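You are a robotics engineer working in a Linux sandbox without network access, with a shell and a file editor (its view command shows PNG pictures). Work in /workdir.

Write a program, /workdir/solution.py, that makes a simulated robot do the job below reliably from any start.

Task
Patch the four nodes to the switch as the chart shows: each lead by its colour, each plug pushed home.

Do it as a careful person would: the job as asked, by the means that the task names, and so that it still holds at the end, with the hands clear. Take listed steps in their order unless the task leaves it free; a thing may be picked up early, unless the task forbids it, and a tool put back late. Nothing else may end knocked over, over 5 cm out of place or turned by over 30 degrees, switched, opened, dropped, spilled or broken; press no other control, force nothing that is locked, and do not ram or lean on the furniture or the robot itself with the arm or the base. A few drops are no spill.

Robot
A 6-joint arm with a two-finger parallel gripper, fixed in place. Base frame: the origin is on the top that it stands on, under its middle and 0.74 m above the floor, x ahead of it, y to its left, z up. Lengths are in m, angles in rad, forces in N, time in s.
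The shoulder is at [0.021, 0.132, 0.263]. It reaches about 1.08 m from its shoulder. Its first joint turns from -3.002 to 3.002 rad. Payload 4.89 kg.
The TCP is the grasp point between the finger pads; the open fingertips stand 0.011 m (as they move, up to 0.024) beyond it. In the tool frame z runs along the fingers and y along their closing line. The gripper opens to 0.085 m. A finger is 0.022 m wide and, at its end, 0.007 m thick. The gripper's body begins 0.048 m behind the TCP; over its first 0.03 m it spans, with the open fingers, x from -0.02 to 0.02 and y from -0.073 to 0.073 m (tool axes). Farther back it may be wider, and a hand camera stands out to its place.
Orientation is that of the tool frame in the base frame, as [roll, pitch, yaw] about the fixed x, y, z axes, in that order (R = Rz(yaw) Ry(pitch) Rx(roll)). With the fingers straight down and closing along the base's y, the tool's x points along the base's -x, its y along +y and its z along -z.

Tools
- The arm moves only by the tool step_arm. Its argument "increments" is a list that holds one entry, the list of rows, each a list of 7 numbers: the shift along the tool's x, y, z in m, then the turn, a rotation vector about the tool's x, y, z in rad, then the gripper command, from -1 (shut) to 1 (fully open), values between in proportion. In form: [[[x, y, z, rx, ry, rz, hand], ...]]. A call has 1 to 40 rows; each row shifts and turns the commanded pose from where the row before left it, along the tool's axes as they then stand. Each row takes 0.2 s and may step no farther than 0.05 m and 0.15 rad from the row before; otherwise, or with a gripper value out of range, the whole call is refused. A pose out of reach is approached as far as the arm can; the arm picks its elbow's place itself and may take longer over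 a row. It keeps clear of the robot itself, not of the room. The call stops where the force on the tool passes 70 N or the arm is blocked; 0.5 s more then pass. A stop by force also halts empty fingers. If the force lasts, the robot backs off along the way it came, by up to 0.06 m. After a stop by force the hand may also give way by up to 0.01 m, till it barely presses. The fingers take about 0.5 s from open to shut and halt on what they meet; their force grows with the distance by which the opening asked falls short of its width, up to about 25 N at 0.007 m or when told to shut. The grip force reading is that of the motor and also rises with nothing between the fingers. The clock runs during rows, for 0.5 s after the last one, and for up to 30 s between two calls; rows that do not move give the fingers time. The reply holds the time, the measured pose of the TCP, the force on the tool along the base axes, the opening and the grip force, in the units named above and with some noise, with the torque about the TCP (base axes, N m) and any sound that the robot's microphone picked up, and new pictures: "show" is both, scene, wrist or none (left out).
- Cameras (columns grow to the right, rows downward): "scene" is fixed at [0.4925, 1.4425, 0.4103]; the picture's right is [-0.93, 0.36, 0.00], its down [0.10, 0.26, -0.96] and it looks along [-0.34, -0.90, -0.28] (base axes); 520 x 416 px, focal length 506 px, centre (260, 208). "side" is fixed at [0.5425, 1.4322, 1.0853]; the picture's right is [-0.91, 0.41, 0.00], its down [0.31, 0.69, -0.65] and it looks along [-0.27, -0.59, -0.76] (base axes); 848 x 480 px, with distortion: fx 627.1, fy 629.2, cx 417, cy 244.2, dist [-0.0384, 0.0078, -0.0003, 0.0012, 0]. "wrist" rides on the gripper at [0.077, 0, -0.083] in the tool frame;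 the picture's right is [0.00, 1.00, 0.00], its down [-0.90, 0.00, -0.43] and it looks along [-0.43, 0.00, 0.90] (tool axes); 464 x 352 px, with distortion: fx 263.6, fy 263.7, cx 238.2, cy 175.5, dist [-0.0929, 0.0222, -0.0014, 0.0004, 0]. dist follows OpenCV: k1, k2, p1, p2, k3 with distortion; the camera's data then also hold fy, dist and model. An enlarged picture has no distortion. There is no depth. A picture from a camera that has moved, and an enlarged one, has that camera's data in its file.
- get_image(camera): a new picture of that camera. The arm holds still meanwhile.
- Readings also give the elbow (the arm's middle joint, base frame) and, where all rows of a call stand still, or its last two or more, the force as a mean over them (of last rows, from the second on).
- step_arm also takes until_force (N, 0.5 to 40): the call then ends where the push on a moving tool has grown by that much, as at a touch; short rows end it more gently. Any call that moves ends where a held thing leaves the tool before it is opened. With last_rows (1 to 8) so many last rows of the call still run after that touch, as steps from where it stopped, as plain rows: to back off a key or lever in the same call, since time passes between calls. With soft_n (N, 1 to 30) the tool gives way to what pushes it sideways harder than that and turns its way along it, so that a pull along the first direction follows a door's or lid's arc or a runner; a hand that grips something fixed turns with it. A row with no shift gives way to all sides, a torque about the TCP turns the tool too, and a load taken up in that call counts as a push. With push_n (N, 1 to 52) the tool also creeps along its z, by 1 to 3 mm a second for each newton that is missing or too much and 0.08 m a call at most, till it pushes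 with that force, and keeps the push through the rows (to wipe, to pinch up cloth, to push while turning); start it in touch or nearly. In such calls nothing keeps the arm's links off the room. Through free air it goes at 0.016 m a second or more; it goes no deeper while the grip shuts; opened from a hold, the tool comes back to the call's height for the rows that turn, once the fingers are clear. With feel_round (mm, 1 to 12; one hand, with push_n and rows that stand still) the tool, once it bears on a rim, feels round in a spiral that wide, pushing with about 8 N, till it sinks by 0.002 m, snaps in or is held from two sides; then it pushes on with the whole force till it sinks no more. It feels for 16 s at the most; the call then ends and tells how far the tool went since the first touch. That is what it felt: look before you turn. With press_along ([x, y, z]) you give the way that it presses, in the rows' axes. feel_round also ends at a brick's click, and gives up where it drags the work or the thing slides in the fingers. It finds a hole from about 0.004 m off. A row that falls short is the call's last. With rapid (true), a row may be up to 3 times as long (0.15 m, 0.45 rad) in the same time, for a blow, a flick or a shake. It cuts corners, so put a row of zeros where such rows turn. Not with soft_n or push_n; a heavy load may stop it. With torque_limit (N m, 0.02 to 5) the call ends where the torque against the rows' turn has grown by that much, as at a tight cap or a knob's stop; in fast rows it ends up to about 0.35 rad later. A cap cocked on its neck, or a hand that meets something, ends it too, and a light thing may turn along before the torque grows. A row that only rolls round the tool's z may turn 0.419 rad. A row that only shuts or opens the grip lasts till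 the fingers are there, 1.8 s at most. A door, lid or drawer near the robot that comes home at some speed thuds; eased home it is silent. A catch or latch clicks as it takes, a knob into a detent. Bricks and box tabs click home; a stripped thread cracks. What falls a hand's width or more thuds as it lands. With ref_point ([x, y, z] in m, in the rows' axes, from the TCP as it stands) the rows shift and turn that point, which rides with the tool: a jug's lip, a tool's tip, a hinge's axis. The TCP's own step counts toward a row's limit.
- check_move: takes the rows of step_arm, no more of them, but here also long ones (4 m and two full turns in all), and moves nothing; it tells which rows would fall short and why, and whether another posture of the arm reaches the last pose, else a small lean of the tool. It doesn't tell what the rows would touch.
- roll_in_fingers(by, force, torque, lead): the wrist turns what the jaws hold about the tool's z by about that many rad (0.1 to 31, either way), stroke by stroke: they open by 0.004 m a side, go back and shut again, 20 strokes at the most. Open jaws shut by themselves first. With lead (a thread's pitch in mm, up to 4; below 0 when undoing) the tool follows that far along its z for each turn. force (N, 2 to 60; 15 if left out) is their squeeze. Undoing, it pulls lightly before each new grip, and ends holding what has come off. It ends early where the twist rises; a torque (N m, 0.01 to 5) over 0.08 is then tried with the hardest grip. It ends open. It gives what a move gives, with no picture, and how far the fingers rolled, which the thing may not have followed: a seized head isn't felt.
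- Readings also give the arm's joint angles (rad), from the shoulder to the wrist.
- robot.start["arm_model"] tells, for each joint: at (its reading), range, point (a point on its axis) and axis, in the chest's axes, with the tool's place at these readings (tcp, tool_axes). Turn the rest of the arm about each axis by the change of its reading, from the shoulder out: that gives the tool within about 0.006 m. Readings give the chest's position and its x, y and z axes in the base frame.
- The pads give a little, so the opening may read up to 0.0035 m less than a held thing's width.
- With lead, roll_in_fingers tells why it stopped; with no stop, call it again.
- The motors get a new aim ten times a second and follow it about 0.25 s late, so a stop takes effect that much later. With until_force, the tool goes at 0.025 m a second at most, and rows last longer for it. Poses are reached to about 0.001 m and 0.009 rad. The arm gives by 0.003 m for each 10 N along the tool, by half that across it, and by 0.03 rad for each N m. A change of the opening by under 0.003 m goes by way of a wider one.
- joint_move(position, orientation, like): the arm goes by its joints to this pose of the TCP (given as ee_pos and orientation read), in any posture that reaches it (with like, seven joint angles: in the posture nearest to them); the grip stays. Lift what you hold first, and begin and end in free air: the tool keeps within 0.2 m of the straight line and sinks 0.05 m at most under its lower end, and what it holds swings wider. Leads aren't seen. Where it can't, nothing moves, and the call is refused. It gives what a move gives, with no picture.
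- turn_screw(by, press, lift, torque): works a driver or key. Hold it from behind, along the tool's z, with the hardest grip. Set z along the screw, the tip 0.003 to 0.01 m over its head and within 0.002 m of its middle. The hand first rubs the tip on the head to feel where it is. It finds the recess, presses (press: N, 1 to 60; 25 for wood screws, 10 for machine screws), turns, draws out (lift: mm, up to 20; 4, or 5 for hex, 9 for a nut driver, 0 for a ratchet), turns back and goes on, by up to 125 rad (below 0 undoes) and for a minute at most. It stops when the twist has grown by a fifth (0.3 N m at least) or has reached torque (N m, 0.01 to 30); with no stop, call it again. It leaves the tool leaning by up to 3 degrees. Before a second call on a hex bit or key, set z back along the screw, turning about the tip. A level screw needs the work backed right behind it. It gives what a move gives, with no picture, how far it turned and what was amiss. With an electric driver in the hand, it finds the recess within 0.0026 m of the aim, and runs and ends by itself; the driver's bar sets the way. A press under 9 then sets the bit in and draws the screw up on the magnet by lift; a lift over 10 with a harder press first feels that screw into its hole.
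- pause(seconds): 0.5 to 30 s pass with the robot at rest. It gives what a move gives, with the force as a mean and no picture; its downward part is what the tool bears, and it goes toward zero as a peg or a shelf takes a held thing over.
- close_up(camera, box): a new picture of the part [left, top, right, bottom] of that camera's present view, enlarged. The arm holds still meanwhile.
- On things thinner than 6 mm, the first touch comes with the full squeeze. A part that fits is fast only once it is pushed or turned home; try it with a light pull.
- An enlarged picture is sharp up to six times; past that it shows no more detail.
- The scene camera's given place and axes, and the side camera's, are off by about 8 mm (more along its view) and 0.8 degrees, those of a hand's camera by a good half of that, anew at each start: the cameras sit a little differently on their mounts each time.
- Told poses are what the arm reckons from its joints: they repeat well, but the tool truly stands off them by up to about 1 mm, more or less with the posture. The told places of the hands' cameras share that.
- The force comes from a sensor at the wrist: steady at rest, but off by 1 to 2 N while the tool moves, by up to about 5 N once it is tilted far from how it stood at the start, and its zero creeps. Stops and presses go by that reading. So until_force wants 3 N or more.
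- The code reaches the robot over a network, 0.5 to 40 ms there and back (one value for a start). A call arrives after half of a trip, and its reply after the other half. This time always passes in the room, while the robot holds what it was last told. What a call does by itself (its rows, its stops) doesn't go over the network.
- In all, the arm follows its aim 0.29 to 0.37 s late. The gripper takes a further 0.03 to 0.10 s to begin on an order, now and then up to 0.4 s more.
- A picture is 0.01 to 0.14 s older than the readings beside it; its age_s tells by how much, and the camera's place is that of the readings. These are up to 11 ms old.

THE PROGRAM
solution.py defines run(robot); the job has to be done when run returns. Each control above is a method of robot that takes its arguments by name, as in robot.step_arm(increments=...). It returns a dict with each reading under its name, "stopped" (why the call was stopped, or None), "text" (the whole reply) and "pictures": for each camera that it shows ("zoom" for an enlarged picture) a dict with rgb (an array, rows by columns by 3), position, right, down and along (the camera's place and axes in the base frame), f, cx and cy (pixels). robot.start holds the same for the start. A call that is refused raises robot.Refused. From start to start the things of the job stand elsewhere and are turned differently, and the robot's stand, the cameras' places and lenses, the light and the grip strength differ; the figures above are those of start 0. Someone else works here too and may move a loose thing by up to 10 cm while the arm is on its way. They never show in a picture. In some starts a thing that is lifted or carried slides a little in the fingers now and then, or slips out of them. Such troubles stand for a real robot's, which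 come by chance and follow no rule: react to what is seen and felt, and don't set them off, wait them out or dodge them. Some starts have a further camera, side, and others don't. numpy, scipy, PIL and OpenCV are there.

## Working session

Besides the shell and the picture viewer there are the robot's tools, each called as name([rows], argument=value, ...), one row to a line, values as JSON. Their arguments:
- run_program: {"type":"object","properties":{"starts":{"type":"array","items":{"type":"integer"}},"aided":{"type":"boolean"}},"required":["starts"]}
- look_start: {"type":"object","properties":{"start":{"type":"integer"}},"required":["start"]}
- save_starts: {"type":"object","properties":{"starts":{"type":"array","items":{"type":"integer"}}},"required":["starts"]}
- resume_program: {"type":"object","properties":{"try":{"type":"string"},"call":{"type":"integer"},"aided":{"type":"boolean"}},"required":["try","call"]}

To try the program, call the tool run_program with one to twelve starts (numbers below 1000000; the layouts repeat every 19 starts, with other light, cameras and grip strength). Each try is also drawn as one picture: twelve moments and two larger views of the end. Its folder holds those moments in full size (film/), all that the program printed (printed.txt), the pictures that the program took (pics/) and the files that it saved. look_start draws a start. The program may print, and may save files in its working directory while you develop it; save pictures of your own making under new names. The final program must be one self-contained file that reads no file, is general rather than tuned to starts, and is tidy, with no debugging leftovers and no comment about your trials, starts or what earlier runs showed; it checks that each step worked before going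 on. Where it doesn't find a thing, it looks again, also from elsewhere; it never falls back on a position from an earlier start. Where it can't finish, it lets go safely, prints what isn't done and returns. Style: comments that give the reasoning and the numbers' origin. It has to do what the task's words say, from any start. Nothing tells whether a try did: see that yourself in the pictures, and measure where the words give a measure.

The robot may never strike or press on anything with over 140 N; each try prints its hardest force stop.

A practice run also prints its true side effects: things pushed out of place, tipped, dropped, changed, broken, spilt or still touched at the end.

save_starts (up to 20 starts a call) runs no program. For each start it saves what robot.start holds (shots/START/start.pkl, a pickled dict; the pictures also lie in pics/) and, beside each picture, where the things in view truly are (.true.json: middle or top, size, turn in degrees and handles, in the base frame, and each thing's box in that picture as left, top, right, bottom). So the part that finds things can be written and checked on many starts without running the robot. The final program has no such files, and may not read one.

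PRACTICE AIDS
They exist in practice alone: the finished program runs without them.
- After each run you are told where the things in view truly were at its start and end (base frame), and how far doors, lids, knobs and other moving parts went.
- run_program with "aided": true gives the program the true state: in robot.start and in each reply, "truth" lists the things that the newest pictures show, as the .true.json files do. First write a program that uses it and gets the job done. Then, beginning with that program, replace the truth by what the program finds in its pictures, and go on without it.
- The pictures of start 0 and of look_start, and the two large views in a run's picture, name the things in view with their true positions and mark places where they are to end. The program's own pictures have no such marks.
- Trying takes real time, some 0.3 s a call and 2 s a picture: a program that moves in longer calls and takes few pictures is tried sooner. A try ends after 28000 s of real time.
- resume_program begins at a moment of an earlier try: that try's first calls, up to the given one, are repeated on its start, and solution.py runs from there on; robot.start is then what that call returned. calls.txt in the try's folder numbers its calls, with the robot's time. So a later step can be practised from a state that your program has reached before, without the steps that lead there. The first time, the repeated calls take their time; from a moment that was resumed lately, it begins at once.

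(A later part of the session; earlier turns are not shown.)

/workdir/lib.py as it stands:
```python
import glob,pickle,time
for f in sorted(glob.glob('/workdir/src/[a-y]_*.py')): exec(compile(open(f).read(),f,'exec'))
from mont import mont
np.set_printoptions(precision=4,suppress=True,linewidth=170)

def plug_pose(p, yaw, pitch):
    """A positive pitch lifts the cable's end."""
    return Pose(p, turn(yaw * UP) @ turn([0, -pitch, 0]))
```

```bash
cd /workdir; cat src/c_leads.py
```

```text
# ---------------------------------------------------------------- the leads
# A plug's frame: origin in the middle of the coloured boot, x towards the cable, z up.
# Sizes are measured from enlarged hand-camera pictures.

BOOT = np.array([0.0114, 0.00695, 0.006])  # half sizes
PLUG_END = 0.024  # the nose's tip, and nearly the cone's, lie this far from the origin
CABLE_RADIUS, CABLE_LENGTH = 0.0018, 0.27


def corners(low, high):
    return np.array(np.meshgrid(*zip(low, high))).reshape(3, -1).T


def ring(x, radius):
    angles = np.arange(12) * np.pi / 6
    return np.column_stack([np.full(12, x), radius * np.cos(angles), radius * np.sin(angles)])


# The boot's edges are rounded; they are drawn as 0.6 mm bevels.
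BOOT_SHAPE = np.vstack([corners(-half, half) for half in BOOT - 0.0006 * (1 - np.eye(3))])
CONE_SHAPE = np.vstack([ring(BOOT[0], 0.0047), ring(0.0232, 0.003)])
STUB_SHAPE = np.vstack([ring(0.02, CABLE_RADIUS), ring(0.05, CABLE_RADIUS)])
NOSE_SHAPE = corners((-PLUG_END, -0.00585, -0.004), (-BOOT[0], 0.00585, 0.004))
# The left pad and its links in the tool's frame, with the hand wide open.
OPEN_FINGER = (corners((-0.012, 0.0415, -0.03), (0.0115, 0.053, 0.0115)),
               corners((-0.015, 0.0415, -0.06), (0.014, 0.075, -0.024)))


def seat(rig, port, short=0.0):
    """The pose of a plug that is home in this port, or `short` of it."""
    return rig * Pose(port_place(port) + (BOOT[0] + short, 0, 0))


def yaw_of(pose):
    return heading(pose.R[:, 0])


def pitch_of(pose):
    return np.arcsin(np.clip(pose.R[2, 0], -1, 1))


def outside(outline, pixels):
    """How far the pixels lie outside the convex hull of `outline`; negative inside."""
    hull = outline[cv2.convexHull(outline.astype(np.float32), returnPoints=False).ravel()]
    edges = np.roll(hull, -1, 0) - hull
    normals = edges[:, ::-1] * [1, -1] / (np.linalg.norm(edges, axis=1, keepdims=True) + 1e-9)
    return (pixels @ normals.T - (hull * normals).sum(1)).max(1)


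class LeadView(View):
    """A hand-camera picture that also tells how much of each pixel each colour covers.

    `open_hand` is the tool's pose if the fingers stand wide open; they then hide part of the bench.
    `slack` (degrees) widens the hues, for a plug that lies in the deep shade between the fingers.
    """

    def __init__(self, picture, mount, white, open_hand=None, slack=0):
        super().__init__(picture, mount)
        hue, saturation, value = balanced(self.rgb, white)
        reach = 2 * round(self.focal[0] / 130) + 1  # about a cable's width, at any enlargement
        self.cover = {}
        for name, limits in COLOURS.items():
            # Glare pales a lead and shade deepens it, so edges are set against the strongest colour nearby.
            least = np.interp(value, (0.6, 1.0), limits[2:]).astype(np.float32)
            strength = saturation * hue_match(name, hue, value, slack)
            level = np.maximum(cv2.blur(cv2.dilate(strength, np.ones((reach, reach))), (3, 3)), least)
            self.cover[name] = np.clip((strength / level - 0.52) / 0.4 + 0.5, 0, 1)
        # In glare, red and green are cut off and only a rim of a yellow boot keeps its colour; the rest is filled in.
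        pale = (value > 0.88) & (abs(hue - 70) < 35) & (saturation > 0.04)
        enclosed = cv2.morphologyEx(self.cover["yellow"], cv2.MORPH_CLOSE, np.ones((4 * reach + 1,) * 2))
        self.cover["yellow"] = np.where(pale, enclosed, self.cover["yellow"])
        fingers = np.zeros(hue.shape, np.float32)
        for part in OPEN_FINGER if open_hand else ():
            for side in (1, -1):
                outline = self.project(open_hand(part * [1, side, 1])).astype(np.int32)
                cv2.fillConvexPoly(fingers, cv2.convexHull(outline), 1)
        grey = (saturation < np.interp(value, (0.4, 0.9), (0.3, 0.18))) & (value > 0.12)
        self.bare = np.where(grey, 1, -1) * (1 - fingers)  # 1 is plain bench, -1 something else
        # Where a lead may be although it doesn't show: behind the fingers or another lead, or lost in glare.
        self.hidden = {}
        for name, cover in self.cover.items():
            others = cv2.dilate(np.max([c for n, c in self.cover.items() if n != name], 0), np.ones((3, 3)))
            if name == "yellow":
                others = np.maximum(others, pale | (self.rgb[..., :2].min(-1) > 248))
            self.hidden[name] = np.maximum(others * (1 - cover), fingers).astype(np.float32)

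    def evidence(self):
        """For each pixel and colour, the logarithm of its cover, and how much that counts."""
        sees = 1 - np.dstack(list(self.hidden.values()))
        return sees * np.log(cv2.GaussianBlur(np.dstack(list(self.cover.values())), (0, 0), 0.7) + 0.03), sees

    def mask_out(self, points):
        """Nothing is read from where the convex hull of these points shows."""
        for hidden in self.hidden.values():
            cv2.fillConvexPoly(hidden, cv2.convexHull(self.project(points).astype(np.int32)), 1)


def presence(views, points):
    """For a 2-D grid of points and each colour, 0 to 1: do all the pictures that can see the point show it?"""
    sums = 0.0
    for view in views:
        pixels = view.project(points).astype(np.float32)
        sums = sums + np.array([cv2.remap(image, pixels, None, cv2.INTER_LINEAR) for image in view.evidence])
    total, weight = sums
    agreed = np.exp(total / np.maximum(weight, 1e-3)) * np.clip(weight - 0.9, 0, 1)  # one picture gives no depth
    return dict(zip(COLOURS, np.moveaxis(agreed, -1, 0)))


def plug_pattern(yaw, cell):
    """A filter that gives 1 on a plug seen from above, and about 0 on bare bench, cables and big things."""
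    steps = np.arange(-0.036, 0.0361, cell)
    x, y, _ = np.moveaxis(flat_pose((0, 0, 0), yaw).local(plane_grid(Pose(), steps, steps)), -1, 0)
    y = np.abs(y)
    parts = ((0.35, (abs(x) < 0.010) & (y < 0.003)), (0.35, (abs(x) < 0.010) & (y > 0.003) & (y < 0.006)),
             (0.3, (x > 0.012) & (x < 0.033) & (y < 0.0018)),
             (-0.6, (abs(x) < 0.011) & (y > 0.0095) & (y < 0.014)), (-0.5, (x > 0.016) & (x < 0.03) & (abs(y - 0.008) < 0.002)),
             (-0.5, (abs(x + 0.019) < 0.004) & (y < 0.006)))
    return sum(share * part / part.sum() for share, part in parts).astype(np.float32)


def fit_plug(views, colour, guess, sigmas, others=()):
    """(pose, misfit) of the plug whose outline best matches the colour in these pictures.

    `sigmas` say how far it may be from `guess`, along and about its own axes. A misfit of 0 is
    a perfect match, and 1 is no match at all. Nothing is read from where the plugs `others` show.
    """
    sigmas = np.r_[sigmas, 0.0004]  # the last unknown is how much the colour bleeds over its edge
    free = np.flatnonzero(sigmas)
    state = np.zeros(7)

    def distances(view, pose, pixels, pixel_size):
        def beyond(shape):
            return outside(view.project(pose(shape)), pixels) * pixel_size
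        body = beyond(BOOT_SHAPE)
        if pose.local(view.camera.p)[0] < -BOOT[0]:  # from the front, the nose hides some of the boot
            body = np.maximum(body, -beyond(NOSE_SHAPE))
        return np.minimum(body, beyond(CONE_SHAPE)), beyond(STUB_SHAPE)

    for band, softness in ((0.004, 0.0015), (0.0015, 0.0)):
        pose, patches = guess.nudged(state[:6]), []
        for view in views:
            pixel_size = view.camera.local(pose.p)[2] / view.focal[0]
            outline = view.project(pose(np.vstack([BOOT_SHAPE, CONE_SHAPE])))
            low = np.maximum(outline.min(0) - band / pixel_size, 0).astype(int)
            high = np.minimum(outline.max(0) + band / pixel_size + 1, view.size).astype(int)
            if pixel_size <= 0 or (high - low).min() < 4:
                continue
            stride = max(1, int(band / 4 / pixel_size))
            pixels = np.mgrid[low[0]:high[0]:stride, low[1]:high[1]:stride].reshape(2, -1).T
            pixels = pixels[np.abs(distances(view, pose, pixels, pixel_size)[0]) < band]
            for other in others:
                pixels = pixels[np.minimum(*distances(view, other, pixels, pixel_size)) > 0.0012]
            edge = max(softness, 1.5 * pixel_size, stride * pixel_size)
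            cover = cv2.GaussianBlur(view.cover[colour], (0, 0), 0.3 * edge / pixel_size)
            patches.append((view, pixels, pixel_size, edge, cover[pixels[:, 1], pixels[:, 0]],
                            1 - view.hidden[colour][pixels[:, 1], pixels[:, 0]]))
        seen = sum(patch[-1].sum() for patch in patches)
        if seen < 100:
            return guess, 1.0

        def misses(values):
            state[free] = values
            pose, out = guess.nudged(state[:6]), []
            for view, pixels, pixel_size, edge, cover, weight in patches:
                drawn = 0.5 - 0.5 * np.tanh(2 * (np.minimum(*distances(view, pose, pixels, pixel_size)) - state[6]) / edge)
                out.append((drawn - cover) * weight)
            # Neighbouring pixels err alike, so all of them together count as about 100 readings to 0.15.
            return np.r_[np.concatenate(out) / 0.15 * np.sqrt(100 / seen), values / sigmas[free]]

        best = least_squares(misses, state[free], max_nfev=12, ftol=2e-3,
                             x_scale=np.array([0.001] * 3 + [0.05] * 3 + [0.001])[free])
        misfit = np.sum(misses(best.x)[:-len(free)] ** 2) * 0.15 ** 2 / 100 / 0.4
    return guess.nudged(state[:6]), misfit


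class Scene:
    """Where the leads are, from several pictures of the bench in front of the rig.

    seated: {port: colour}; plugs: {colour: poses of its loose plugs}; ends: [(colour, plug, points of its cable)].
    A `wide` scene covers more of the bench and is less choosy about what it takes for a plug.
    """
    CELL = 0.002  # finer than a cable is thick, so that no cable falls between the grid's points

    def __init__(self, views, rig, filled_ports, wide=False):
        self.views, self.rig, self.wide = views, rig, wide
        depth, half_width = (0.42, 0.32) if wide else (0.32, 0.23)
        xs, ys = np.arange(0.001, depth, self.CELL), np.arange(-half_width, half_width, self.CELL)
        self.corner = np.array([xs[0], ys[0], self.CELL])
        self.bench, self.heights = plane_grid(rig, xs, ys), np.arange(self.CELL, 0.075, self.CELL)
        filled = {colour: np.empty((len(self.heights), len(ys), len(xs)), np.float32) for colour in COLOURS}
        for level, z in enumerate(self.heights):
            for colour, found in presence(views, self.bench + z * UP).items():
                filled[colour][level] = found
        # Pictures from above smear a cable upward and downward; blurring along z makes its true height stand out.
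        self.thin = {colour: gaussian_filter1d(volume, 1.5, axis=0, mode="nearest") for colour, volume in filled.items()}
        for level in itertools.chain(*self.thin.values()):
            level -= cv2.blur(level, (9, 9))
        boots = rig(np.array([[port_place(port) + (x, 0, 0) for x in np.linspace(0.008, 0.028, 6)] for port in PORTS]))
        self.seated = {port: colour for colour, found in presence(views, boots).items()
                       for port, values in zip(PORTS, found) if values.mean() > (0.35 if port in filled_ports else 0.6)}
        # Other things show as patches, wider than any plug, where most pictures don't see the grey bench.
        covered = sum(view.sample(view.bare, self.bench) for view in views) < -0.5
        self.clutter = cv2.morphologyEx(covered.astype(np.uint8), cv2.MORPH_OPEN, np.ones((11, 11))) > 0
        self.plugs = {colour: self.loose_plugs(colour, volume) for colour, volume in filled.items()}
        for (colour, plugs), port in itertools.product(self.plugs.items(), PORTS):  # some may stick half way in a port
            loose = [plug for plug in plugs if np.linalg.norm(plug.p - seat(rig, port, 0.005).p) > 0.01]
            if len(loose) < len(plugs):
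                self.seated[port], plugs[:] = colour, loose
        ends = [(colour, plug) for colour, plugs in self.plugs.items() for plug in plugs]
        ends += [(colour, seat(rig, port)) for port, colour in self.seated.items()]
        self.ends = [(colour, plug, self.cable_of(colour, plug)) for colour, plug in ends]
        self.piled = {(upper, lower) for upper, lower in itertools.permutations(COLOURS, 2) if self.lies_on(upper, lower)}
        del self.views, self.thin  # some 70 MB that aren't needed any more

    def is_seated(self, plug):
        return not any(plug is other for plugs in self.plugs.values() for other in plugs)

    def course(self, colour):
        """Points 1 mm apart along all that is known of this lead."""
        lines = [np.vstack([plug([(x, 0, 0) for x in np.arange(-0.008, PLUG_END + 0.001, 0.004)]), cable])
                 for c, plug, cable in self.ends if c == colour]
        return [np.linspace(line[:-1], line[1:], 4, endpoint=False, axis=1).reshape(-1, 3) for line in lines]

    def lies_on(self, upper, lower):
        """Whether the first lead hides the second somewhere where they cross."""
        for line, other in itertools.product(self.course(upper), self.course(lower)):
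            apart = cdist(line[:, :2], other[:, :2])
            for i in np.flatnonzero(apart.min(1) < 0.001):
                top = max(line[i], other[apart[i].argmin()], key=lambda point: point[2])
                covers = [np.mean([view.sample(view.cover[c], top[None, None]) for view in self.views]) for c in (upper, lower)]
                self.covers.append((upper, lower, self.rig.local(top), covers))  #DBG
                if covers[0] > covers[1] + 0.15:
                    return True
        return False
    covers = []  #DBG

    def crossed(self, colour):
        """Whether the lead's two legs lie across each other, short of its bend."""
        legs = [line[:130, :2] for line in self.course(colour)]
        return len(legs) == 2 and cdist(*legs).min() < 0.003

    def on_open_bench(self, plug):
        place = self.rig.local(plug.p)
        cell = (place - self.corner) / self.CELL
        return place[2] < 0.025 and not map_coordinates(self.clutter, cell[1::-1, None], order=0, mode="nearest")[0]

    def side(self, colour, plug):
        """1 if the rest of the lead lies to the plug's left, else -1. Plugs may lie crossed, so their cables tell."""
        own = next(cable for _, other, cable in self.ends if other is plug)
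        rest = next((cable for c, other, cable in self.ends if c == colour and other is not plug), None)
        if rest is None:
            return 1 if plug.local(own[-1])[1] > 0 else -1
        i = min(len(own), len(rest), 20) - 1  # 80 mm on, short of the bend
        return 1 if np.cross(own[i] - plug.p, rest[i] - plug.p)[2] > 0 else -1

    def cable_of(self, colour, plug):
        """The plug's half of the cable, as far as it shows."""
        points, shown = self.follow(colour, plug, 0.55 * CABLE_LENGTH)
        return points[:1 + max(np.flatnonzero(shown > 0.2), default=0)]

    def follow(self, colour, plug, length):
        """(points 4 mm apart along the plug's cable, how clearly each shows), by a beam search."""
        bends = np.array([(left, up) for left in np.linspace(-0.3, 0.3, 7) for up in (-0.15, 0, 0.15)])
        paths, ways = plug([[[PLUG_END, 0, 0]]]), np.array([[yaw_of(plug), pitch_of(plug)]])
        marks, totals = np.zeros((1, 0)), np.zeros(1)
        for _ in range(round(length / 0.004)):
            parents = np.repeat(np.arange(len(ways)), len(bends))
            yaw, pitch = (ways[:, None] + bends).reshape(-1, 2).T
            pitch = np.clip(pitch, -0.8, 0.8)
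            level = np.cos(pitch)
            ends = paths[parents, -1] + 0.004 * np.column_stack([level * np.cos(yaw), level * np.sin(yaw), np.sin(pitch)])
            cells = (self.rig.local(ends) - self.corner) / self.CELL
            shown = map_coordinates(self.thin[colour], cells.T[::-1], order=1, mode="nearest")
            shown[(cells[:, 2] < -0.5) | (cells[:, :2] < 0).any(1) | (cells[:, 1::-1] > self.clutter.shape).any(1)] = 0
            sums = totals[parents] + shown * level ** 2 - np.tile(bends ** 2 @ (0.6, 2.0), len(ways))
            order = np.argsort(-sums)
            kinds = np.round(np.column_stack([cells, yaw * 5, pitch * 3])[order]) @ 300.0 ** np.arange(5)
            keep = order[np.sort(np.unique(kinds, return_index=True)[1])[:150]]
            paths = np.concatenate([paths[parents[keep]], ends[keep, None]], 1)
            marks = np.column_stack([marks[parents[keep]], shown[keep]])
            ways, totals = np.column_stack([yaw, pitch])[keep], sums[keep]
        return paths[0, 1:], marks[0]

    def spots(self, volume, known):
        """Yields (score, pose) of plug-like spots, best first; the plugs `known` are rubbed out of the volume."""
        levels = [level for level in range(2, 30, 3) if volume[level].max() > 0.5]
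        places = np.float32([self.bench + z * UP for z in self.heights[levels]]).reshape(-1, *self.bench.shape)
        layers, allowed = volume[levels], np.broadcast_to(1 - 0.4 * self.clutter, places.shape[:3]).copy()
        allowed[:, :6] = allowed[:, -6:] = 0  # at the grid's edge a big thing would look narrow
        for plug in known:
            local = np.abs(plug.local(places))
            layers[(local < BOOT + (0.002, 0.001, 0.008)).all(-1)] = 0
            allowed[(local < BOOT + (0.006, 0.003, 0.004)).all(-1)] = 0
        yaws = np.arange(0, 360, 12) * DEG
        patterns = [plug_pattern(yaw, self.CELL) for yaw in yaws]
        best, best_yaw = np.zeros((2, *layers.shape))
        for i, layer in enumerate(layers):
            scores = np.array([cv2.filter2D(layer, -1, pattern, borderType=cv2.BORDER_CONSTANT) for pattern in patterns])
            best[i], best_yaw[i] = scores.max(0) * allowed[i], yaws[scores.argmax(0)]
        while best.max(initial=0) > 0.3:
            at = np.unravel_index(best.argmax(), best.shape)
            yield best[at], flat_pose(places[at], yaw_of(self.rig) + best_yaw[at])
            best[np.linalg.norm((places - places[at]) * [1, 1, 0.4], axis=-1) < 0.009] = 0

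    def next_plug(self, colour, volume, known):
        """The likeliest further plug: its boot is full of the colour, its outline fits and a cable leaves it."""
        found = [(0.0, None)]
        for score, guess in itertools.islice(self.spots(volume, known), 7):
            plug, misfit = fit_plug(self.views, colour, guess, (0.005, 0.005, 0.005, 0, 0.15, 0.3), known)
            # A known plug's cone, or its mirror image in the switch's face, is no further plug.
            again = any((np.abs(other.local(plug.p) - (0.01, 0, 0)) < (0.035, 0.008, 0.012)).all() for other in known)
            if misfit < 0.45 and not again:
                boot = plane_grid(plug, np.linspace(-0.009, 0.009, 7), np.linspace(-0.005, 0.005, 5))
                full, cable = presence(self.views, boot)[colour].mean(), self.follow(colour, plug, 0.1)[1].mean()
                # A kink may hide the cable from the search; but look-alikes never lie on the open bench.
                benefit = 0.4 * (self.wide and self.on_open_bench(plug))
                found.append((0.5 * score + full + 3 * min(cable, 0.35) - misfit + benefit, plug))
                self.log.append((colour, len(known), score, misfit, full, cable, found[-1][0], plug))  #DBG
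                if found[-1][0] > 2.25 + benefit:
                    break
        merit, plug = max(found, key=lambda f: f[0])
        return plug if merit > 1.85 else None  # a plug in plain view has about 2.5, and a look-alike under 1.8

    def loose_plugs(self, colour, volume):
        seats, plugs = [seat(self.rig, port) for port, c in self.seated.items() if c == colour], []
        while len(seats + plugs) < 2 and (plug := self.next_plug(colour, volume, seats + plugs)):
            plugs.append(plug)
        for i, plug in enumerate(plugs):
            others = plugs[:i] + plugs[i + 1:]
            if others and np.linalg.norm(others[0].p - plug.p) < 0.035:
                plug = fit_plug(self.views, colour, plug, (0.005, 0.005, 0.005, 0, 0.15, 0.3), others)[0]
            # Heights come out up to 3 mm too great, and a plug on a cable lies 3.6 mm up: anything less is flat on the bench.
            floor = self.rig.p[2] + BOOT[2]
            if plug.p[2] < floor + 0.0033:
                flat = flat_pose((*plug.p[:2], floor), yaw_of(plug))
                plug = fit_plug(self.views, colour, flat, (0.003, 0.003, 0, 0, 0, 0.1), others)[0]
            plugs[i] = plug
        return plugs
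    log = []  #DBG
```

```bash
cd /workdir; cat src/e_grasp.py; cat t21.py; cat devlog.py
```

```text
# ---------------------------------------------------------------- where the hand fits

TIP, FINGER_HALF = 0.024, 0.011  # with the hand nearly shut, the fingertips stand 0.024 m beyond the TCP
TILT = 15 * DEG  # leaning back this much keeps the finger links off the rig's top edge
# The hand's outline by height over the fingertips: half its thickness, and how far it stands out
# beyond the pads. The fingers are measured from pictures, the body is as specified.
HAND_HEIGHTS = (0.0, 0.012, 0.036, 0.05, 0.07, 0.10, 0.11)
HAND_THICKNESS = (0.011, 0.011, 0.014, 0.015, 0.02, 0.02, 0.045)
HAND_FLANK = (0.007, 0.011, 0.016, 0.034, 0.055, 0.062, 0.062)
CAMERA_BALL = np.array([0.077, 0, -0.083]), 0.025
CLEAN = 8.0  # a grasp that costs less than this touches nothing but its plug


def hold_on(along, tilt, rise=0.0, yaw=0.0):
    """The tool in a plug's frame, with the fingers' low corner 0.8 mm + `rise` over the plug's underside."""
    axes = hand_axes(yaw, tilt)
    height = 0.0008 + rise + FINGER_HALF * abs(np.sin(tilt)) - BOOT[2]
    return Pose((along, 0, height) - TIP * axes[:, 2], axes)


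def drawn_back(tool, distance):
    return tool.shifted(-distance * tool.R[:, 2])


def lowest(tool):
    """The height of the fingertips' lowest corner."""
    return tool.p[2] + TIP * tool.R[2, 2] - FINGER_HALF * abs(tool.R[2, 0])


def gaps(tool, opening, balls):
    """From balls (x, y, z, radius): the least gap to the whole hand, and to the shaft that the tips come down."""
    local = tool.local(balls[:, :3])
    x, y = np.abs(local[:, :2]).T - balls[:, 3]
    y, up = y - opening / 2, TIP - local[:, 2] + balls[:, 3]
    whole = np.max([x - np.interp(up, HAND_HEIGHTS, HAND_THICKNESS), y - np.interp(up, HAND_HEIGHTS, HAND_FLANK), -up], 0)
    camera = np.linalg.norm(local - CAMERA_BALL[0], axis=1) - CAMERA_BALL[1]
    # The height of what lies on the bench is known three times as well as its place.
    shaft = np.max([x - FINGER_HALF, y - np.interp(up, HAND_HEIGHTS[:2], HAND_FLANK[:2]), -3 * up], 0)
    return np.minimum(whole, camera).min(initial=1), shaft.min(initial=1)


def balls(points, radius=0.0):
    points = np.reshape(points, (-1, 3))
    return np.column_stack([points, np.broadcast_to(radius, len(points))])


def plug_balls(plug):
    return balls(plug([(x, 0, 0) for x in (-0.019, -0.012, -0.005, 0.005, 0.017)]), (0.006, 0.006, 0.0065, 0.0065, 0.004))


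def rig_balls(rig):
    along = np.linspace(-RIG_HALF, RIG_HALF, 35)
    face = plane_grid(Pose(rig.p, rig.R[:, [1, 2, 0]]), along, np.linspace(0, RIG_HEIGHT, 9))
    return balls(np.vstack([face, plane_grid(rig.shifted(RIG_HEIGHT * UP), np.linspace(-RIG_DEPTH, 0, 9), along)
                            .transpose(1, 0, 2)]))


class Grasp:
    """`tool` is where the hand closes; `hold` is its pose in the plug's frame once the jaws have squared the plug."""

    def __init__(self, cost, tool, opening, hold, by_cable=False):
        self.cost, self.tool, self.opening, self.hold, self.by_cable = cost, tool, opening, hold, by_cable


class Room:
    """What stands round one plug: `firm` things that the hand must not touch, and `loose` leads.

    The lead of the colour `without` is left out, for planning where to put it.
    """

    def __init__(self, scene, plug=None, without=None):
        self.floor = scene.rig.p[2]
        # The pictures don't tell how high other things are; they are taken to rise steeply to 55 mm.
        inset = cv2.distanceTransform(scene.clutter.astype(np.uint8), cv2.DIST_L2, 3) * scene.CELL
        tops = scene.bench + np.minimum(0.008 + 2 * inset, 0.055)[..., None] * UP
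        self.things = balls(tops[::3, ::3][scene.clutter[::3, ::3]])
        firm, loose, self.own = [rig_balls(scene.rig)], [np.zeros((0, 4))], np.zeros((0, 3))
        for colour, other, cable in scene.ends:
            cable = cable.copy()
            cable[cable[:, 2] < self.floor + 0.0055, 2] = self.floor + CABLE_RADIUS
            if other is plug:
                self.own = cable
            elif colour != without:
                (firm if scene.is_seated(other) else loose).append(plug_balls(other))
                loose.append(balls(cable, CABLE_RADIUS))
        self.firm, self.loose = np.vstack(firm), np.vstack(loose)

    def cost(self, tool, opening, loose):
        """0 with 4 mm to spare, 10 where a fingertip meets a lead, and endless where the hand meets a firm thing."""
        if gaps(tool, opening, self.firm)[0] < 0.001:
            return np.inf
        whole, shaft = gaps(tool, opening, loose)
        things = gaps(tool, opening, self.things)[0]
        return 10 * np.clip(1 - shaft / 0.004, 0, 3) + 100 * np.clip(-whole, 0, 0.02) + 10 * np.clip(1 - things / 0.004, 0, 1.4)

    def on_floor(self, tool, height):
        return tool.shifted(UP * max(0, self.floor + height - lowest(tool)))

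    def boot_grasps(self, plug, to_insert=True):
        """Grasps across the boot, cheapest first.

        To insert, the fingers must lean back and stop short of the boot's front, or they would meet the rig.
        """
        loose = np.vstack([self.loose, balls(self.own[3:], CABLE_RADIUS)])
        stances = [(0.003, 15, 0), (0.0065, 15, 0), (0.005, 8, 0), (0.003, 25, 0)]
        if not to_insert:
            stances += [(along, tilt, yaw) for along in (-0.005, 0, 0.006)
                        for tilt, yaw in ((0, 0), (-15, 0), (0, 180), (15, 180))]
        found = []
        for (along, tilt, yaw), skew, rise, spare in itertools.product(
                stances, (0, 10, -10, 20, -20, 30, -30), (0, 0.002, 0.004), (0.005, 0.003)):
            if rise + 2 * FINGER_HALF * abs(np.sin(tilt * DEG)) > 0.01:  # too little of the pads would bear
                continue
            hold, squared = hold_on(along, tilt * DEG, rise, yaw * DEG), plug.nudged([0, 0, 0, 0, 0, skew * DEG])
            tool = self.on_floor(squared * hold, 0.0008)
            opening = 2 * (BOOT[1] * np.cos(skew * DEG) + BOOT[0] * abs(np.sin(skew * DEG)) + spare)
            oddness = (abs(skew) / 9 + abs(tilt - 15) / 20 + yaw / 180 + 400 * rise
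                       + 150 * abs(along - 0.003) + 400 * (0.005 - spare))
            found.append(Grasp(0.6 * oddness + self.cost(tool, opening, loose), tool, opening, squared.inverse() * tool))
        return sorted((g for g in found if g.cost < np.inf), key=lambda g: g.cost)

    def cable_grasps(self, plug):
        """Pinches of the cable, cheapest first; near the plug it is stiff enough to steer the plug by."""
        found = []
        for i in range(4, len(self.own) - 2):
            rest = np.vstack([self.own[:i - 4], self.own[i + 5:]])
            loose = np.vstack([self.loose, plug_balls(plug), balls(rest, CABLE_RADIUS)])
            for yaw in (0, np.pi):
                axes = hand_axes(heading(self.own[i + 2] - self.own[i - 2]) + yaw, 0)
                tool = self.on_floor(Pose(self.own[i] + (TIP - 0.007) * UP, axes), 0.0002)
                cost = 0.15 * i + yaw / 3 + self.cost(tool, 0.015, loose)
                found.append(Grasp(cost, tool, 0.015, flat_pose(plug.p, yaw_of(plug)).inverse() * tool, by_cable=True))
        return sorted((g for g in found if g.cost < np.inf), key=lambda g: g.cost)

    def crowding(self, points):
        """How far, summed up, other things come within 25 mm of these points on the bench."""
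        others = np.vstack([self.things, self.loose])
        apart = np.linalg.norm(points[:, None, :2] - others[:, :2], axis=-1) - others[:, 3]
        return np.clip(0.025 - apart.min(1, initial=1), 0, None).sum()
from off import *
import os,sys
ims=[];lab=[]
for d in sorted(glob.glob('runs/022*')+glob.glob('runs/021*')):
    if '129' in d: continue
    rig,mount=calib(d); N=[n for n in numbers(d) if n>20][:]
    N=[n for n in N[:12] if abs(hand_of(pic(d,n)).p[2]-0.19)<0.004][:4]
    V=views_of(d,N,mount); Scene.covers.clear(); sc=Scene(V,rig,set())
    print(d[5:],len(sc.ends),sc.piled,[c for c in COLOURS if sc.crossed(c)],flush=True)
    done=[]
    for u,l,p,c in Scene.covers:
        if any(np.linalg.norm(p[:2]-q[:2])<0.008 for q in done): continue
        done.append(p); v=min(V,key=lambda v:np.linalg.norm(v.project(rig(p))-(232,110)))
        x,y=v.project(rig(p)); im=cv2.getRectSubPix(np.ascontiguousarray(v.rgb[:,:,::-1]),(44,44),(float(x),float(y)))
        ims.append(cv2.resize(im,(160,160),interpolation=cv2.INTER_CUBIC)); lab.append(f'{d[-3:]} {u[0]}{c[0]:.1f} {l[0]}{c[1]:.1f}')
mont(ims,'v/m.png',10,160,lab)


# ---- development only: keeps every picture with the true state
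import pickle, time
np.set_printoptions(precision=1, suppress=True, linewidth=200)
LOG = []
import builtins
_F = open('details.txt', 'w')
def print(*a, **k):
    builtins.print(*a, **k, file=_F, flush=True)
    if not str(a[0]).startswith((' ', 'S')) or str(a[0]).startswith('Stop'): builtins.print(*a, **k)

class Tap:
    def __init__(self, robot):
        self._r = robot; self.start = robot.start; self.Refused = robot.Refused; self.tag = ''; self.job = None; self.truth = {}; self.n = 0; self.k = 0; self.troubles = 0
        self.seen = {}
    def __getattr__(self, name):
        f = getattr(self._r, name)
        def call(**k):
            r = f(**k); self.n += 1
            if r.get('stopped'): print('   [%d stop: %s]' % (self.n, r['stopped'][:70]))
            elif 'out of reach' in r.get('text', ''): print('   [%d %s]' % (self.n, r['text'][:260].replace('\n', ' ')))
            for cam, p in r.get('pictures', {}).items():
                q = dict(p); q['rgb'] = cv2.imencode('.png', p['rgb'])[1]
                j = self.job
                LOG.append(dict(tag=self.tag, cam=cam, n=self.n, k=self.k, pic=q, truth=r.get('truth'), rig=j.rig and (j.rig.p, j.rig.R), mount=j.mount.copy(),
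                                tool=(j.arm.pose.p, j.arm.pose.R), opening=j.arm.opening, home=set(j.home), hold=j.hold and (j.hold.p, j.hold.R), white=j.white))
            return r
        return call
    def scene(self, sc):
        t = ' '.join('%s(%.0f,%.0f,%.0f,%.0f°)' % (c[0], *sc.rig.local(p.p) * 1000, wrap(yaw_of(p) - yaw_of(sc.rig)) / DEG) for c, P in sc.plugs.items() for p in P)
        print('S%d #%d' % (self.k, self.n), ''.join(sc.seated), t); self.k += 1
    def trouble(self):
        self.troubles += 1
        if self.troubles >= 7: raise Trouble('too many troubles (dev)')
    def dump(self):
        pickle.dump(LOG, open('log.pkl', 'wb'))
```

View /workdir/v/m.png

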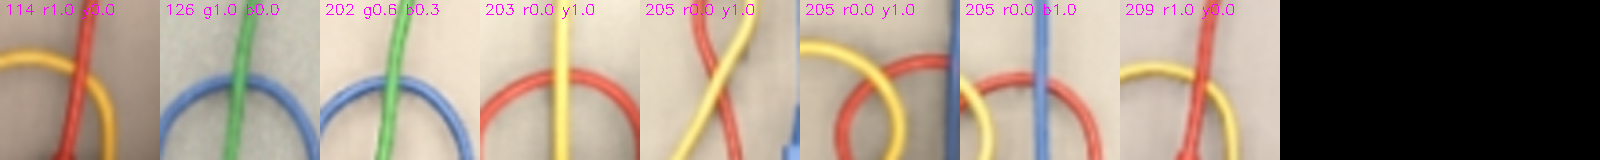

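```bash
cd /workdir; sed -n 315,352p src/f_job.py; cat mkres2.py; cat sr.py; cat dl.py; cat sv.py
```

```text
        """[(cost, pose)] of places to lay this plug, best first."""
        cleared = Room(self.scene, without=colour)
        if self.anchor(colour):
            # Within the cable's reach, where it can be taken well. The loop slopes down from the port, 36 mm up,
            # and tips the plug with it; 80 mm to the side, that is 24 degrees and the plug stays flat.
            places = [self.resting(*self.anchor(colour), depth, apart)
                      for depth in (0.06, 0.09, 0.12, 0.15) for apart in (0.08, 0.11, 0.14)]
            costs = [100 * cleared.crowding(plug_balls(place)[:, :3]) + 5 * (np.linalg.norm(place.p - plug.p) < 0.025)
                     + (0 if self.reachable(cleared.boot_grasps(place), CLEAN) else 15) for place in places]
        else:  # beyond the loops of the plugged leads, with room for its U
            side = self.scene.side(colour, plug)
            outline = np.array([(x, y * side, 0) for x in (-0.02, -0.01, 0, 0.01, 0.02, 0.06, 0.1, 0.14) for y in (0, U_WIDTH)])
            places = [self.rig * Pose((x, y - side * U_WIDTH / 2, BOOT[2]))
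                      for x in (0.19, 0.215, 0.24) for y in np.linspace(-0.13, 0.13, 27)]
            costs = [100 * cleared.crowding(place(outline)) + 10 * np.linalg.norm(place.p - plug.p)
                     + 30 * self.against(plug, side, place) for place in places]
        tried = [sum(np.linalg.norm(place.p - p) < 0.015 for p in self.laid[colour]) for place in places]
        return sorted(zip(np.array(costs) + 4 * np.array(tried), places), key=lambda option: option[0])

    def lay_elsewhere(self, colour, pinch_cost=4):
        """Moves a lead out of the way, or a plug to where it can be taken well."""
        options = []
        for plug in self.scene.plugs[colour]:
            room, places = Room(self.scene, plug), self.places_for(colour, plug)
            by_boot = room.boot_grasps(plug, to_insert=False) if self.lies_flat(colour, plug) else []
            for grasps, extra in ((by_boot, 0), (room.cable_grasps(plug), pinch_cost)):
                for cost, place in places[:8]:
                    grasp = self.reachable(grasps, place=place)
                    if grasp:
                        options.append((grasp.cost + extra + cost, plug, grasp, place))
                        break
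        _, plug, grasp, place = min(options, key=lambda option: option[0], default=(0, None, None, self.rig))
        self.laid[colour].append(place.p)  # even a move that can't be made counts, so that less is asked next time
        if grasp is None:
            raise Trouble(f"the {colour} lead can't be taken anywhere")
        print("  lay", colour, self.rig.local(plug.p) * 1000, self.rig.local(place.p) * 1000, round(_, 1), grasp.by_cable)  #DBG
        self.pick(colour, plug, grasp)
        if grasp.by_cable:  # the plug may lie under something, so it is drawn out before it is lifted
"""mkres2.py run home [extra]: resume build for a run without log"""
import sys,os
from off import *
d=glob.glob(f'runs/{sys.argv[1]}*')[0]; rig,mount=calib(d)
s=open('resume.py').read().replace('@RIG@',f"{rig.p.tolist()}, {rig.R.tolist()}").replace('@MOUNT@',str(mount.tolist())).replace('@HOME@',repr(sys.argv[2]))
s=s.replace('@EXTRA@',os.environ.get('EXTRA','pass'))
os.system('sh /workdir/mk.sh'); open('/workdir/solution.py','a').write(s)
"""sr.py run [station]: one survey picture per step, cropped"""
from dl import *
import sys
L=load(sys.argv[1]); i=int(sys.argv[2]) if len(sys.argv)>2 else 3
ims=[];lab=[]
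for k in sorted({e['k'] for e in L}):
    E=[e for e in L if e['k']==k and e['tag']=='survey']
    if len(E)>i and (len(sys.argv)<4 or str(k) in sys.argv[3].split(',')): ims.append(bgr(E[i])[:260]); lab.append(str(k))
mont(ims,'v/m.png',4,400,lab)
from lib import *
def load(run):
    L=pickle.load(open(glob.glob(f'/workdir/runs/{run}*/log.pkl')[0],'rb'))
    for e in L:
        e['pic']['rgb']=cv2.imdecode(e['pic']['rgb'],1)
        e['view']=View(e['pic'],e['mount'] if e['cam'] in('wrist','zoom') else np.zeros(6))
        e['rig']=e['rig'] and Pose(*e['rig']); e['tool']=Pose(*e['tool'])
    return L
def bgr(e): return np.ascontiguousarray(e['pic']['rgb'][:,:,::-1])
"""sv.py run k[:i] ... : survey pictures"""
from t4 import *
import sys
L=load(sys.argv[1]); ims=[];lab=[]
for a in sys.argv[2:]:
    if a[0]=='#': E=[e for e in L if e['n']>=int(a[1:])][:1]
    else:
        k,_,i=a.partition(':'); E=[e for e in L if e['k']==int(k) and e['tag'] in('survey','wide')]
        E=[E[int(c)] for c in (i or '1')]
    ims+=[bgr(e) for e in E]; lab+=[a+' '+e['tag'] for e in E]
mont(ims,'v/m.png',min(len(ims),3),620 if len(ims)<4 else 520,lab)
```

```bash
cd /workdir; cat src/b_rig.py | head -60; ls runs; cat runs/022_start203/printed.txt
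```

```text
# ---------------------------------------------------------------- colours

# Once the grey bench is taken as white: each plastic's lowest and highest hue (degrees), and the
# least saturation that it has in the shade and in glare.
COLOURS = {"red": (-20, 16, 0.5, 0.3), "yellow": (36, 72, 0.6, 0.2),
           "green": (78, 170, 0.38, 0.28), "blue": (185, 245, 0.42, 0.3)}


def balanced(rgb, white):
    """Hue, saturation and value with the colour cast taken out."""
    raw = cv2.GaussianBlur(rgb.astype(np.float32), (0, 0), 0.55)
    rgb = (raw + 6) * (white.mean() / white).astype(np.float32)  # the 6 quietens the grain in the dark
    # A channel that is cut off at 255 would truly be at least as bright as the others.
    rgb = np.where(raw > 250, rgb.max(-1, keepdims=True), rgb)
    return cv2.split(cv2.cvtColor(rgb / 255, cv2.COLOR_RGB2HSV))


def hue_match(name, hue, value, slack=0):
    low, high = COLOURS[name][:2]
    if name == "yellow":  # it turns orange in the shade, and wood turns yellow in glare
        low = low + np.interp(value, (0.2, 0.5, 0.9, 1.0), (-4, 0, 1, 5)).astype(np.float32)
    hue = (hue + 60) % 360 - 60
    return np.clip((np.minimum(hue - low, high - hue) + slack) / 4 + 0.5, 0, 1)


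def colour_maps(rgb, white):
    """For each colour, the saturation of the pixels that have its hue."""
    hue, saturation, value = balanced(rgb, white)
    return {name: saturation * hue_match(name, hue, value) for name in COLOURS}


def white_of(pixels):
    """The colour cast, from pixels that mostly show the bench."""
    pixels = pixels.reshape(-1, 3).astype(float)
    pixels = pixels[pixels.sum(1) > max(60, np.percentile(pixels.sum(1), 30))]
    if len(pixels) < 20:
        return np.ones(3)
    return np.median((pixels + 6) / (pixels + 6).mean(1, keepdims=True), 0)


# ---------------------------------------------------------------- the rig
# The rig's frame: origin on the bench under the middle of the port row, x out of the face,
# y from node A towards node D. Sizes are measured from calibrated hand-camera pictures.

PORTS = dict(zip("AB1234CD", (-0.149, -0.103, -0.045, -0.015, 0.015, 0.045, 0.103, 0.149)))
PORT_HEIGHT = 0.042
RIG_HEIGHT, RIG_DEPTH, RIG_HALF = 0.079, 0.096, 0.170


def port_place(name):
    return np.array([0.0, PORTS[name], PORT_HEIGHT])


def tops_template(cell):
    """The rig from above, columns along its x and rows along its y; 1 is white and 0 black."""
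    x, y = np.meshgrid(np.arange(-RIG_DEPTH, 0.0, 0.001), np.abs(np.arange(-RIG_HALF, RIG_HALF, 0.001) + 0.0005))
    shade = np.where(y < 0.067, 0.0, 0.3)
    for middle in (PORTS["C"], PORTS["D"]):
002_start18
003_start7
004_start7
005_start7
006_start7
007_start7
008_start7
009_start7
010_start20
010_start21
010_start24
011_start22
012_start29
012_start30
012_start31
012_start32
012_start34
012_start37
012_start38
013_start20
014_start21
014_start24
015_start21
015_start24
016_start30
017_start30
018_start101
018_start102
018_start103
018_start104
018_start105
018_start107
018_start108
018_start110
018_start113
018_start95
018_start98
018_start99
019_start105
020_start105
021_start114
021_start119
021_start123
021_start124
021_start126
021_start128
021_start129
021_start130
021_start131
021_start132
022_start200
022_start201
022_start202
022_start203
022_start204
022_start205
022_start206
022_start207
022_start208
022_start209
023_start203
024_start203
the yellow plug didn't lie flat; looking again
the yellow plug didn't lie flat; looking again
the blue plug doesn't go into port D; looking again
the fingers met something beside the yellow plug; looking again
the blue plug doesn't go into port D; looking again
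no free blue plug shows; looking again
no free blue plug shows; looking again
no free blue plug shows; looking again
no free blue plug shows; looking again
no free blue plug shows; looking again
no free blue plug shows; looking again
no free blue plug shows; looking again
no free blue plug shows; looking again
no free blue plug shows; looking again
no free blue plug shows; looking again
no free blue plug shows; looking again
no free blue plug shows; looking again
no free blue plug shows; looking again
no free blue plug shows; looking again
no free blue plug shows; looking again
no free blue plug shows; looking again
no free blue plug shows; looking again
no free blue plug shows; looking again
no free blue plug shows; looking again
no free blue plug shows; looking again
no free blue plug shows; looking again
no free blue plug shows; looking again
no free blue plug shows; looking again
no free blue plug shows; looking again
no free blue plug shows; looking again
no free blue plug shows; looking again
no free blue plug shows; looking again
no free blue plug shows; looking again
no free blue plug shows; looking again
no free blue plug shows; looking again
Not patched: D
```

```bash
cd /workdir; cat pm.py pc.py t18.py off.py resume.py; ls runs/022_start203/pics | head -80 | tr '\n' ' '
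```

```text
"""pm.py run name name ... : montage of saved pictures"""
import sys,glob,cv2
from mont import mont
d=glob.glob(f'/workdir/runs/{sys.argv[1]}*')[0]
F=[sorted(glob.glob(f'{d}/pics/{int(a):03d}_*.png'))[0] for a in sys.argv[2:]]
mont([cv2.imread(f) for f in F],'v/m.png',min(4,len(F)),400 if len(F)>3 else 530,[f.split('/')[-1] for f in F])
"""pc.py run pic... : call number of a picture"""
import sys,glob
d=glob.glob(f'/workdir/runs/{sys.argv[1]}*')[0]
C=[int(l.split()[0]) for l in open(d+'/calls.txt') if l.split()[-1] in('get_image','close_up')]
P=sorted(int(f.split('/')[-1].split('_')[0]) for f in glob.glob(d+'/pics/*.png')); P=[p for p in P if p>0]
print(len(C),len(P),{int(a):C[P.index(int(a))] for a in sys.argv[2:]})
from off import *
import sys
d=glob.glob(f'runs/{sys.argv[1]}*')[0]; rig,mount=calib(d); top=int(sys.argv[2]); low=int(sys.argv[3]) if len(sys.argv)>3 else 20
N=[n for n in numbers(d) if low<n<top and np.linalg.norm(rig.local(hand_of(pic(d,n)).p)-(0.18,-0.03,0.19))<0.02]
N2=[n for n in numbers(d) if low<n<top and np.linalg.norm(rig.local(hand_of(pic(d,n)).p)-(0.06,0.04,0.19))<0.02]
N=sorted(N+N2)
mont([pic(d,n)['rgb'][:280,:,::-1].copy() for n in N],'v/m.png',4,400,[str(n) for n in N])
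"""offline access to a final-build run"""
from lib import *
import json
def pic(d,n):
    f=sorted(glob.glob(f'{d}/pics/{n:03d}_*.png'))[0]; p=json.load(open(f[:-3]+'json')); p['rgb']=cv2.imread(f)[:,:,::-1].copy(); return p
def numbers(d,cam='wrist'): return sorted(int(f.split('/')[-1].split('_')[0]) for f in glob.glob(f'{d}/pics/*_{cam}.png'))
def hand_of(p):
    s=pickle.load(open('/workdir/shots/0/start.pkl','rb'))
    t=Pose(s['ee_pos'],Rotation.from_euler('xyz',s['orientation']).as_matrix())
    return View(p).told*(View(s['pictures']['wrist']).told.inverse()*t)
def calib(d):
    N=[n for n in numbers(d) if n>0]; p=pic(d,N[0])
    _,rough,mount=rig_search(p,0.008*np.arange(-2,3),hand_of(p).p*[1,1,0],0.35,0.0025)[0]; rig=rough; P=[]
    for n in N[1:7]:
        P.append(pic(d,n)); S=[(View(q,mount),spot_ports(View(q,mount),rig,0.012 if len(P)==1 else 0.005)) for q in P]
        rig,mount,m=fit_rig(S,rough,mount,(0.02,0.02,0.003,0.1),True)
    return rig,mount
def views_of(d,ns,mount):
    P=[pic(d,n) for n in ns]; white=white_of(np.vstack([p['rgb'][:200,100:360] for p in P[:4]]))
    return [LeadView(p,mount,white,hand_of(p)) for p in P]


# ---- development only: picks up the state of a logged run
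def run(robot):
    robot = Tap(robot); job = Job(robot); robot.job = job
    job.rig = Pose(@RIG@); job.mount = np.array(@MOUNT@); job.home = set(@HOME@); job.scene = 0
    job.wanted = dict(zip('A3B1C4D2', ['red'] * 2 + ['green'] * 2 + ['yellow'] * 2 + ['blue'] * 2))
    try:
        @EXTRA@
        job.patch()
    except Trouble as t: print('Stopped:', t)
    finally: robot.dump()
    print('home', sorted(job.home))
000_scene.json 000_scene.png 000_side.json 000_side.png 000_wrist.json 000_wrist.png 001_scene.json 001_scene.png 002_side.json 002_side.png 005_wrist.json 005_wrist.png 008_wrist.json 008_wrist.png 010_wrist.json 010_wrist.png 012_wrist.json 012_wrist.png 015_wrist.json 015_wrist.png 017_wrist.json 017_wrist.png 019_wrist.json 019_wrist.png 022_wrist.json 022_wrist.png 023_zoom.json 023_zoom.png 025_wrist.json 025_wrist.png 027_wrist.json 027_wrist.png 030_wrist.json 030_wrist.png 032_wrist.json 032_wrist.png 036_wrist.json 036_wrist.png 037_zoom.json 037_zoom.png 051_wrist.json 051_wrist.png 053_wrist.json 053_wrist.png 055_wrist.json 055_wrist.png 058_wrist.json 058_wrist.png 062_wrist.json 062_wrist.png 063_zoom.json 063_zoom.png 073_wrist.json 073_wrist.png 074_zoom.json 074_zoom.png 099_wrist.json 099_wrist.png 1000_wrist.json 1000_wrist.png 1002_wrist.json 1002_wrist.png 1004_wrist.json 1004_wrist.png 1006_wrist.json 1006_wrist.png 1008_wrist.json 1008_wrist.png 1010_wrist.json 1010_wrist.png 1012_wrist.json 1012_wrist.png 1014_wrist.json 1014_wrist.png 1016_wrist.json 1016_wrist.png 1018_wrist.json 1018_wrist.png 101_wrist.json 101_wrist.png 
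```

```bash
cd /workdir; python t18.py 022_start203 700 && echo ok
```

```text
ok
```

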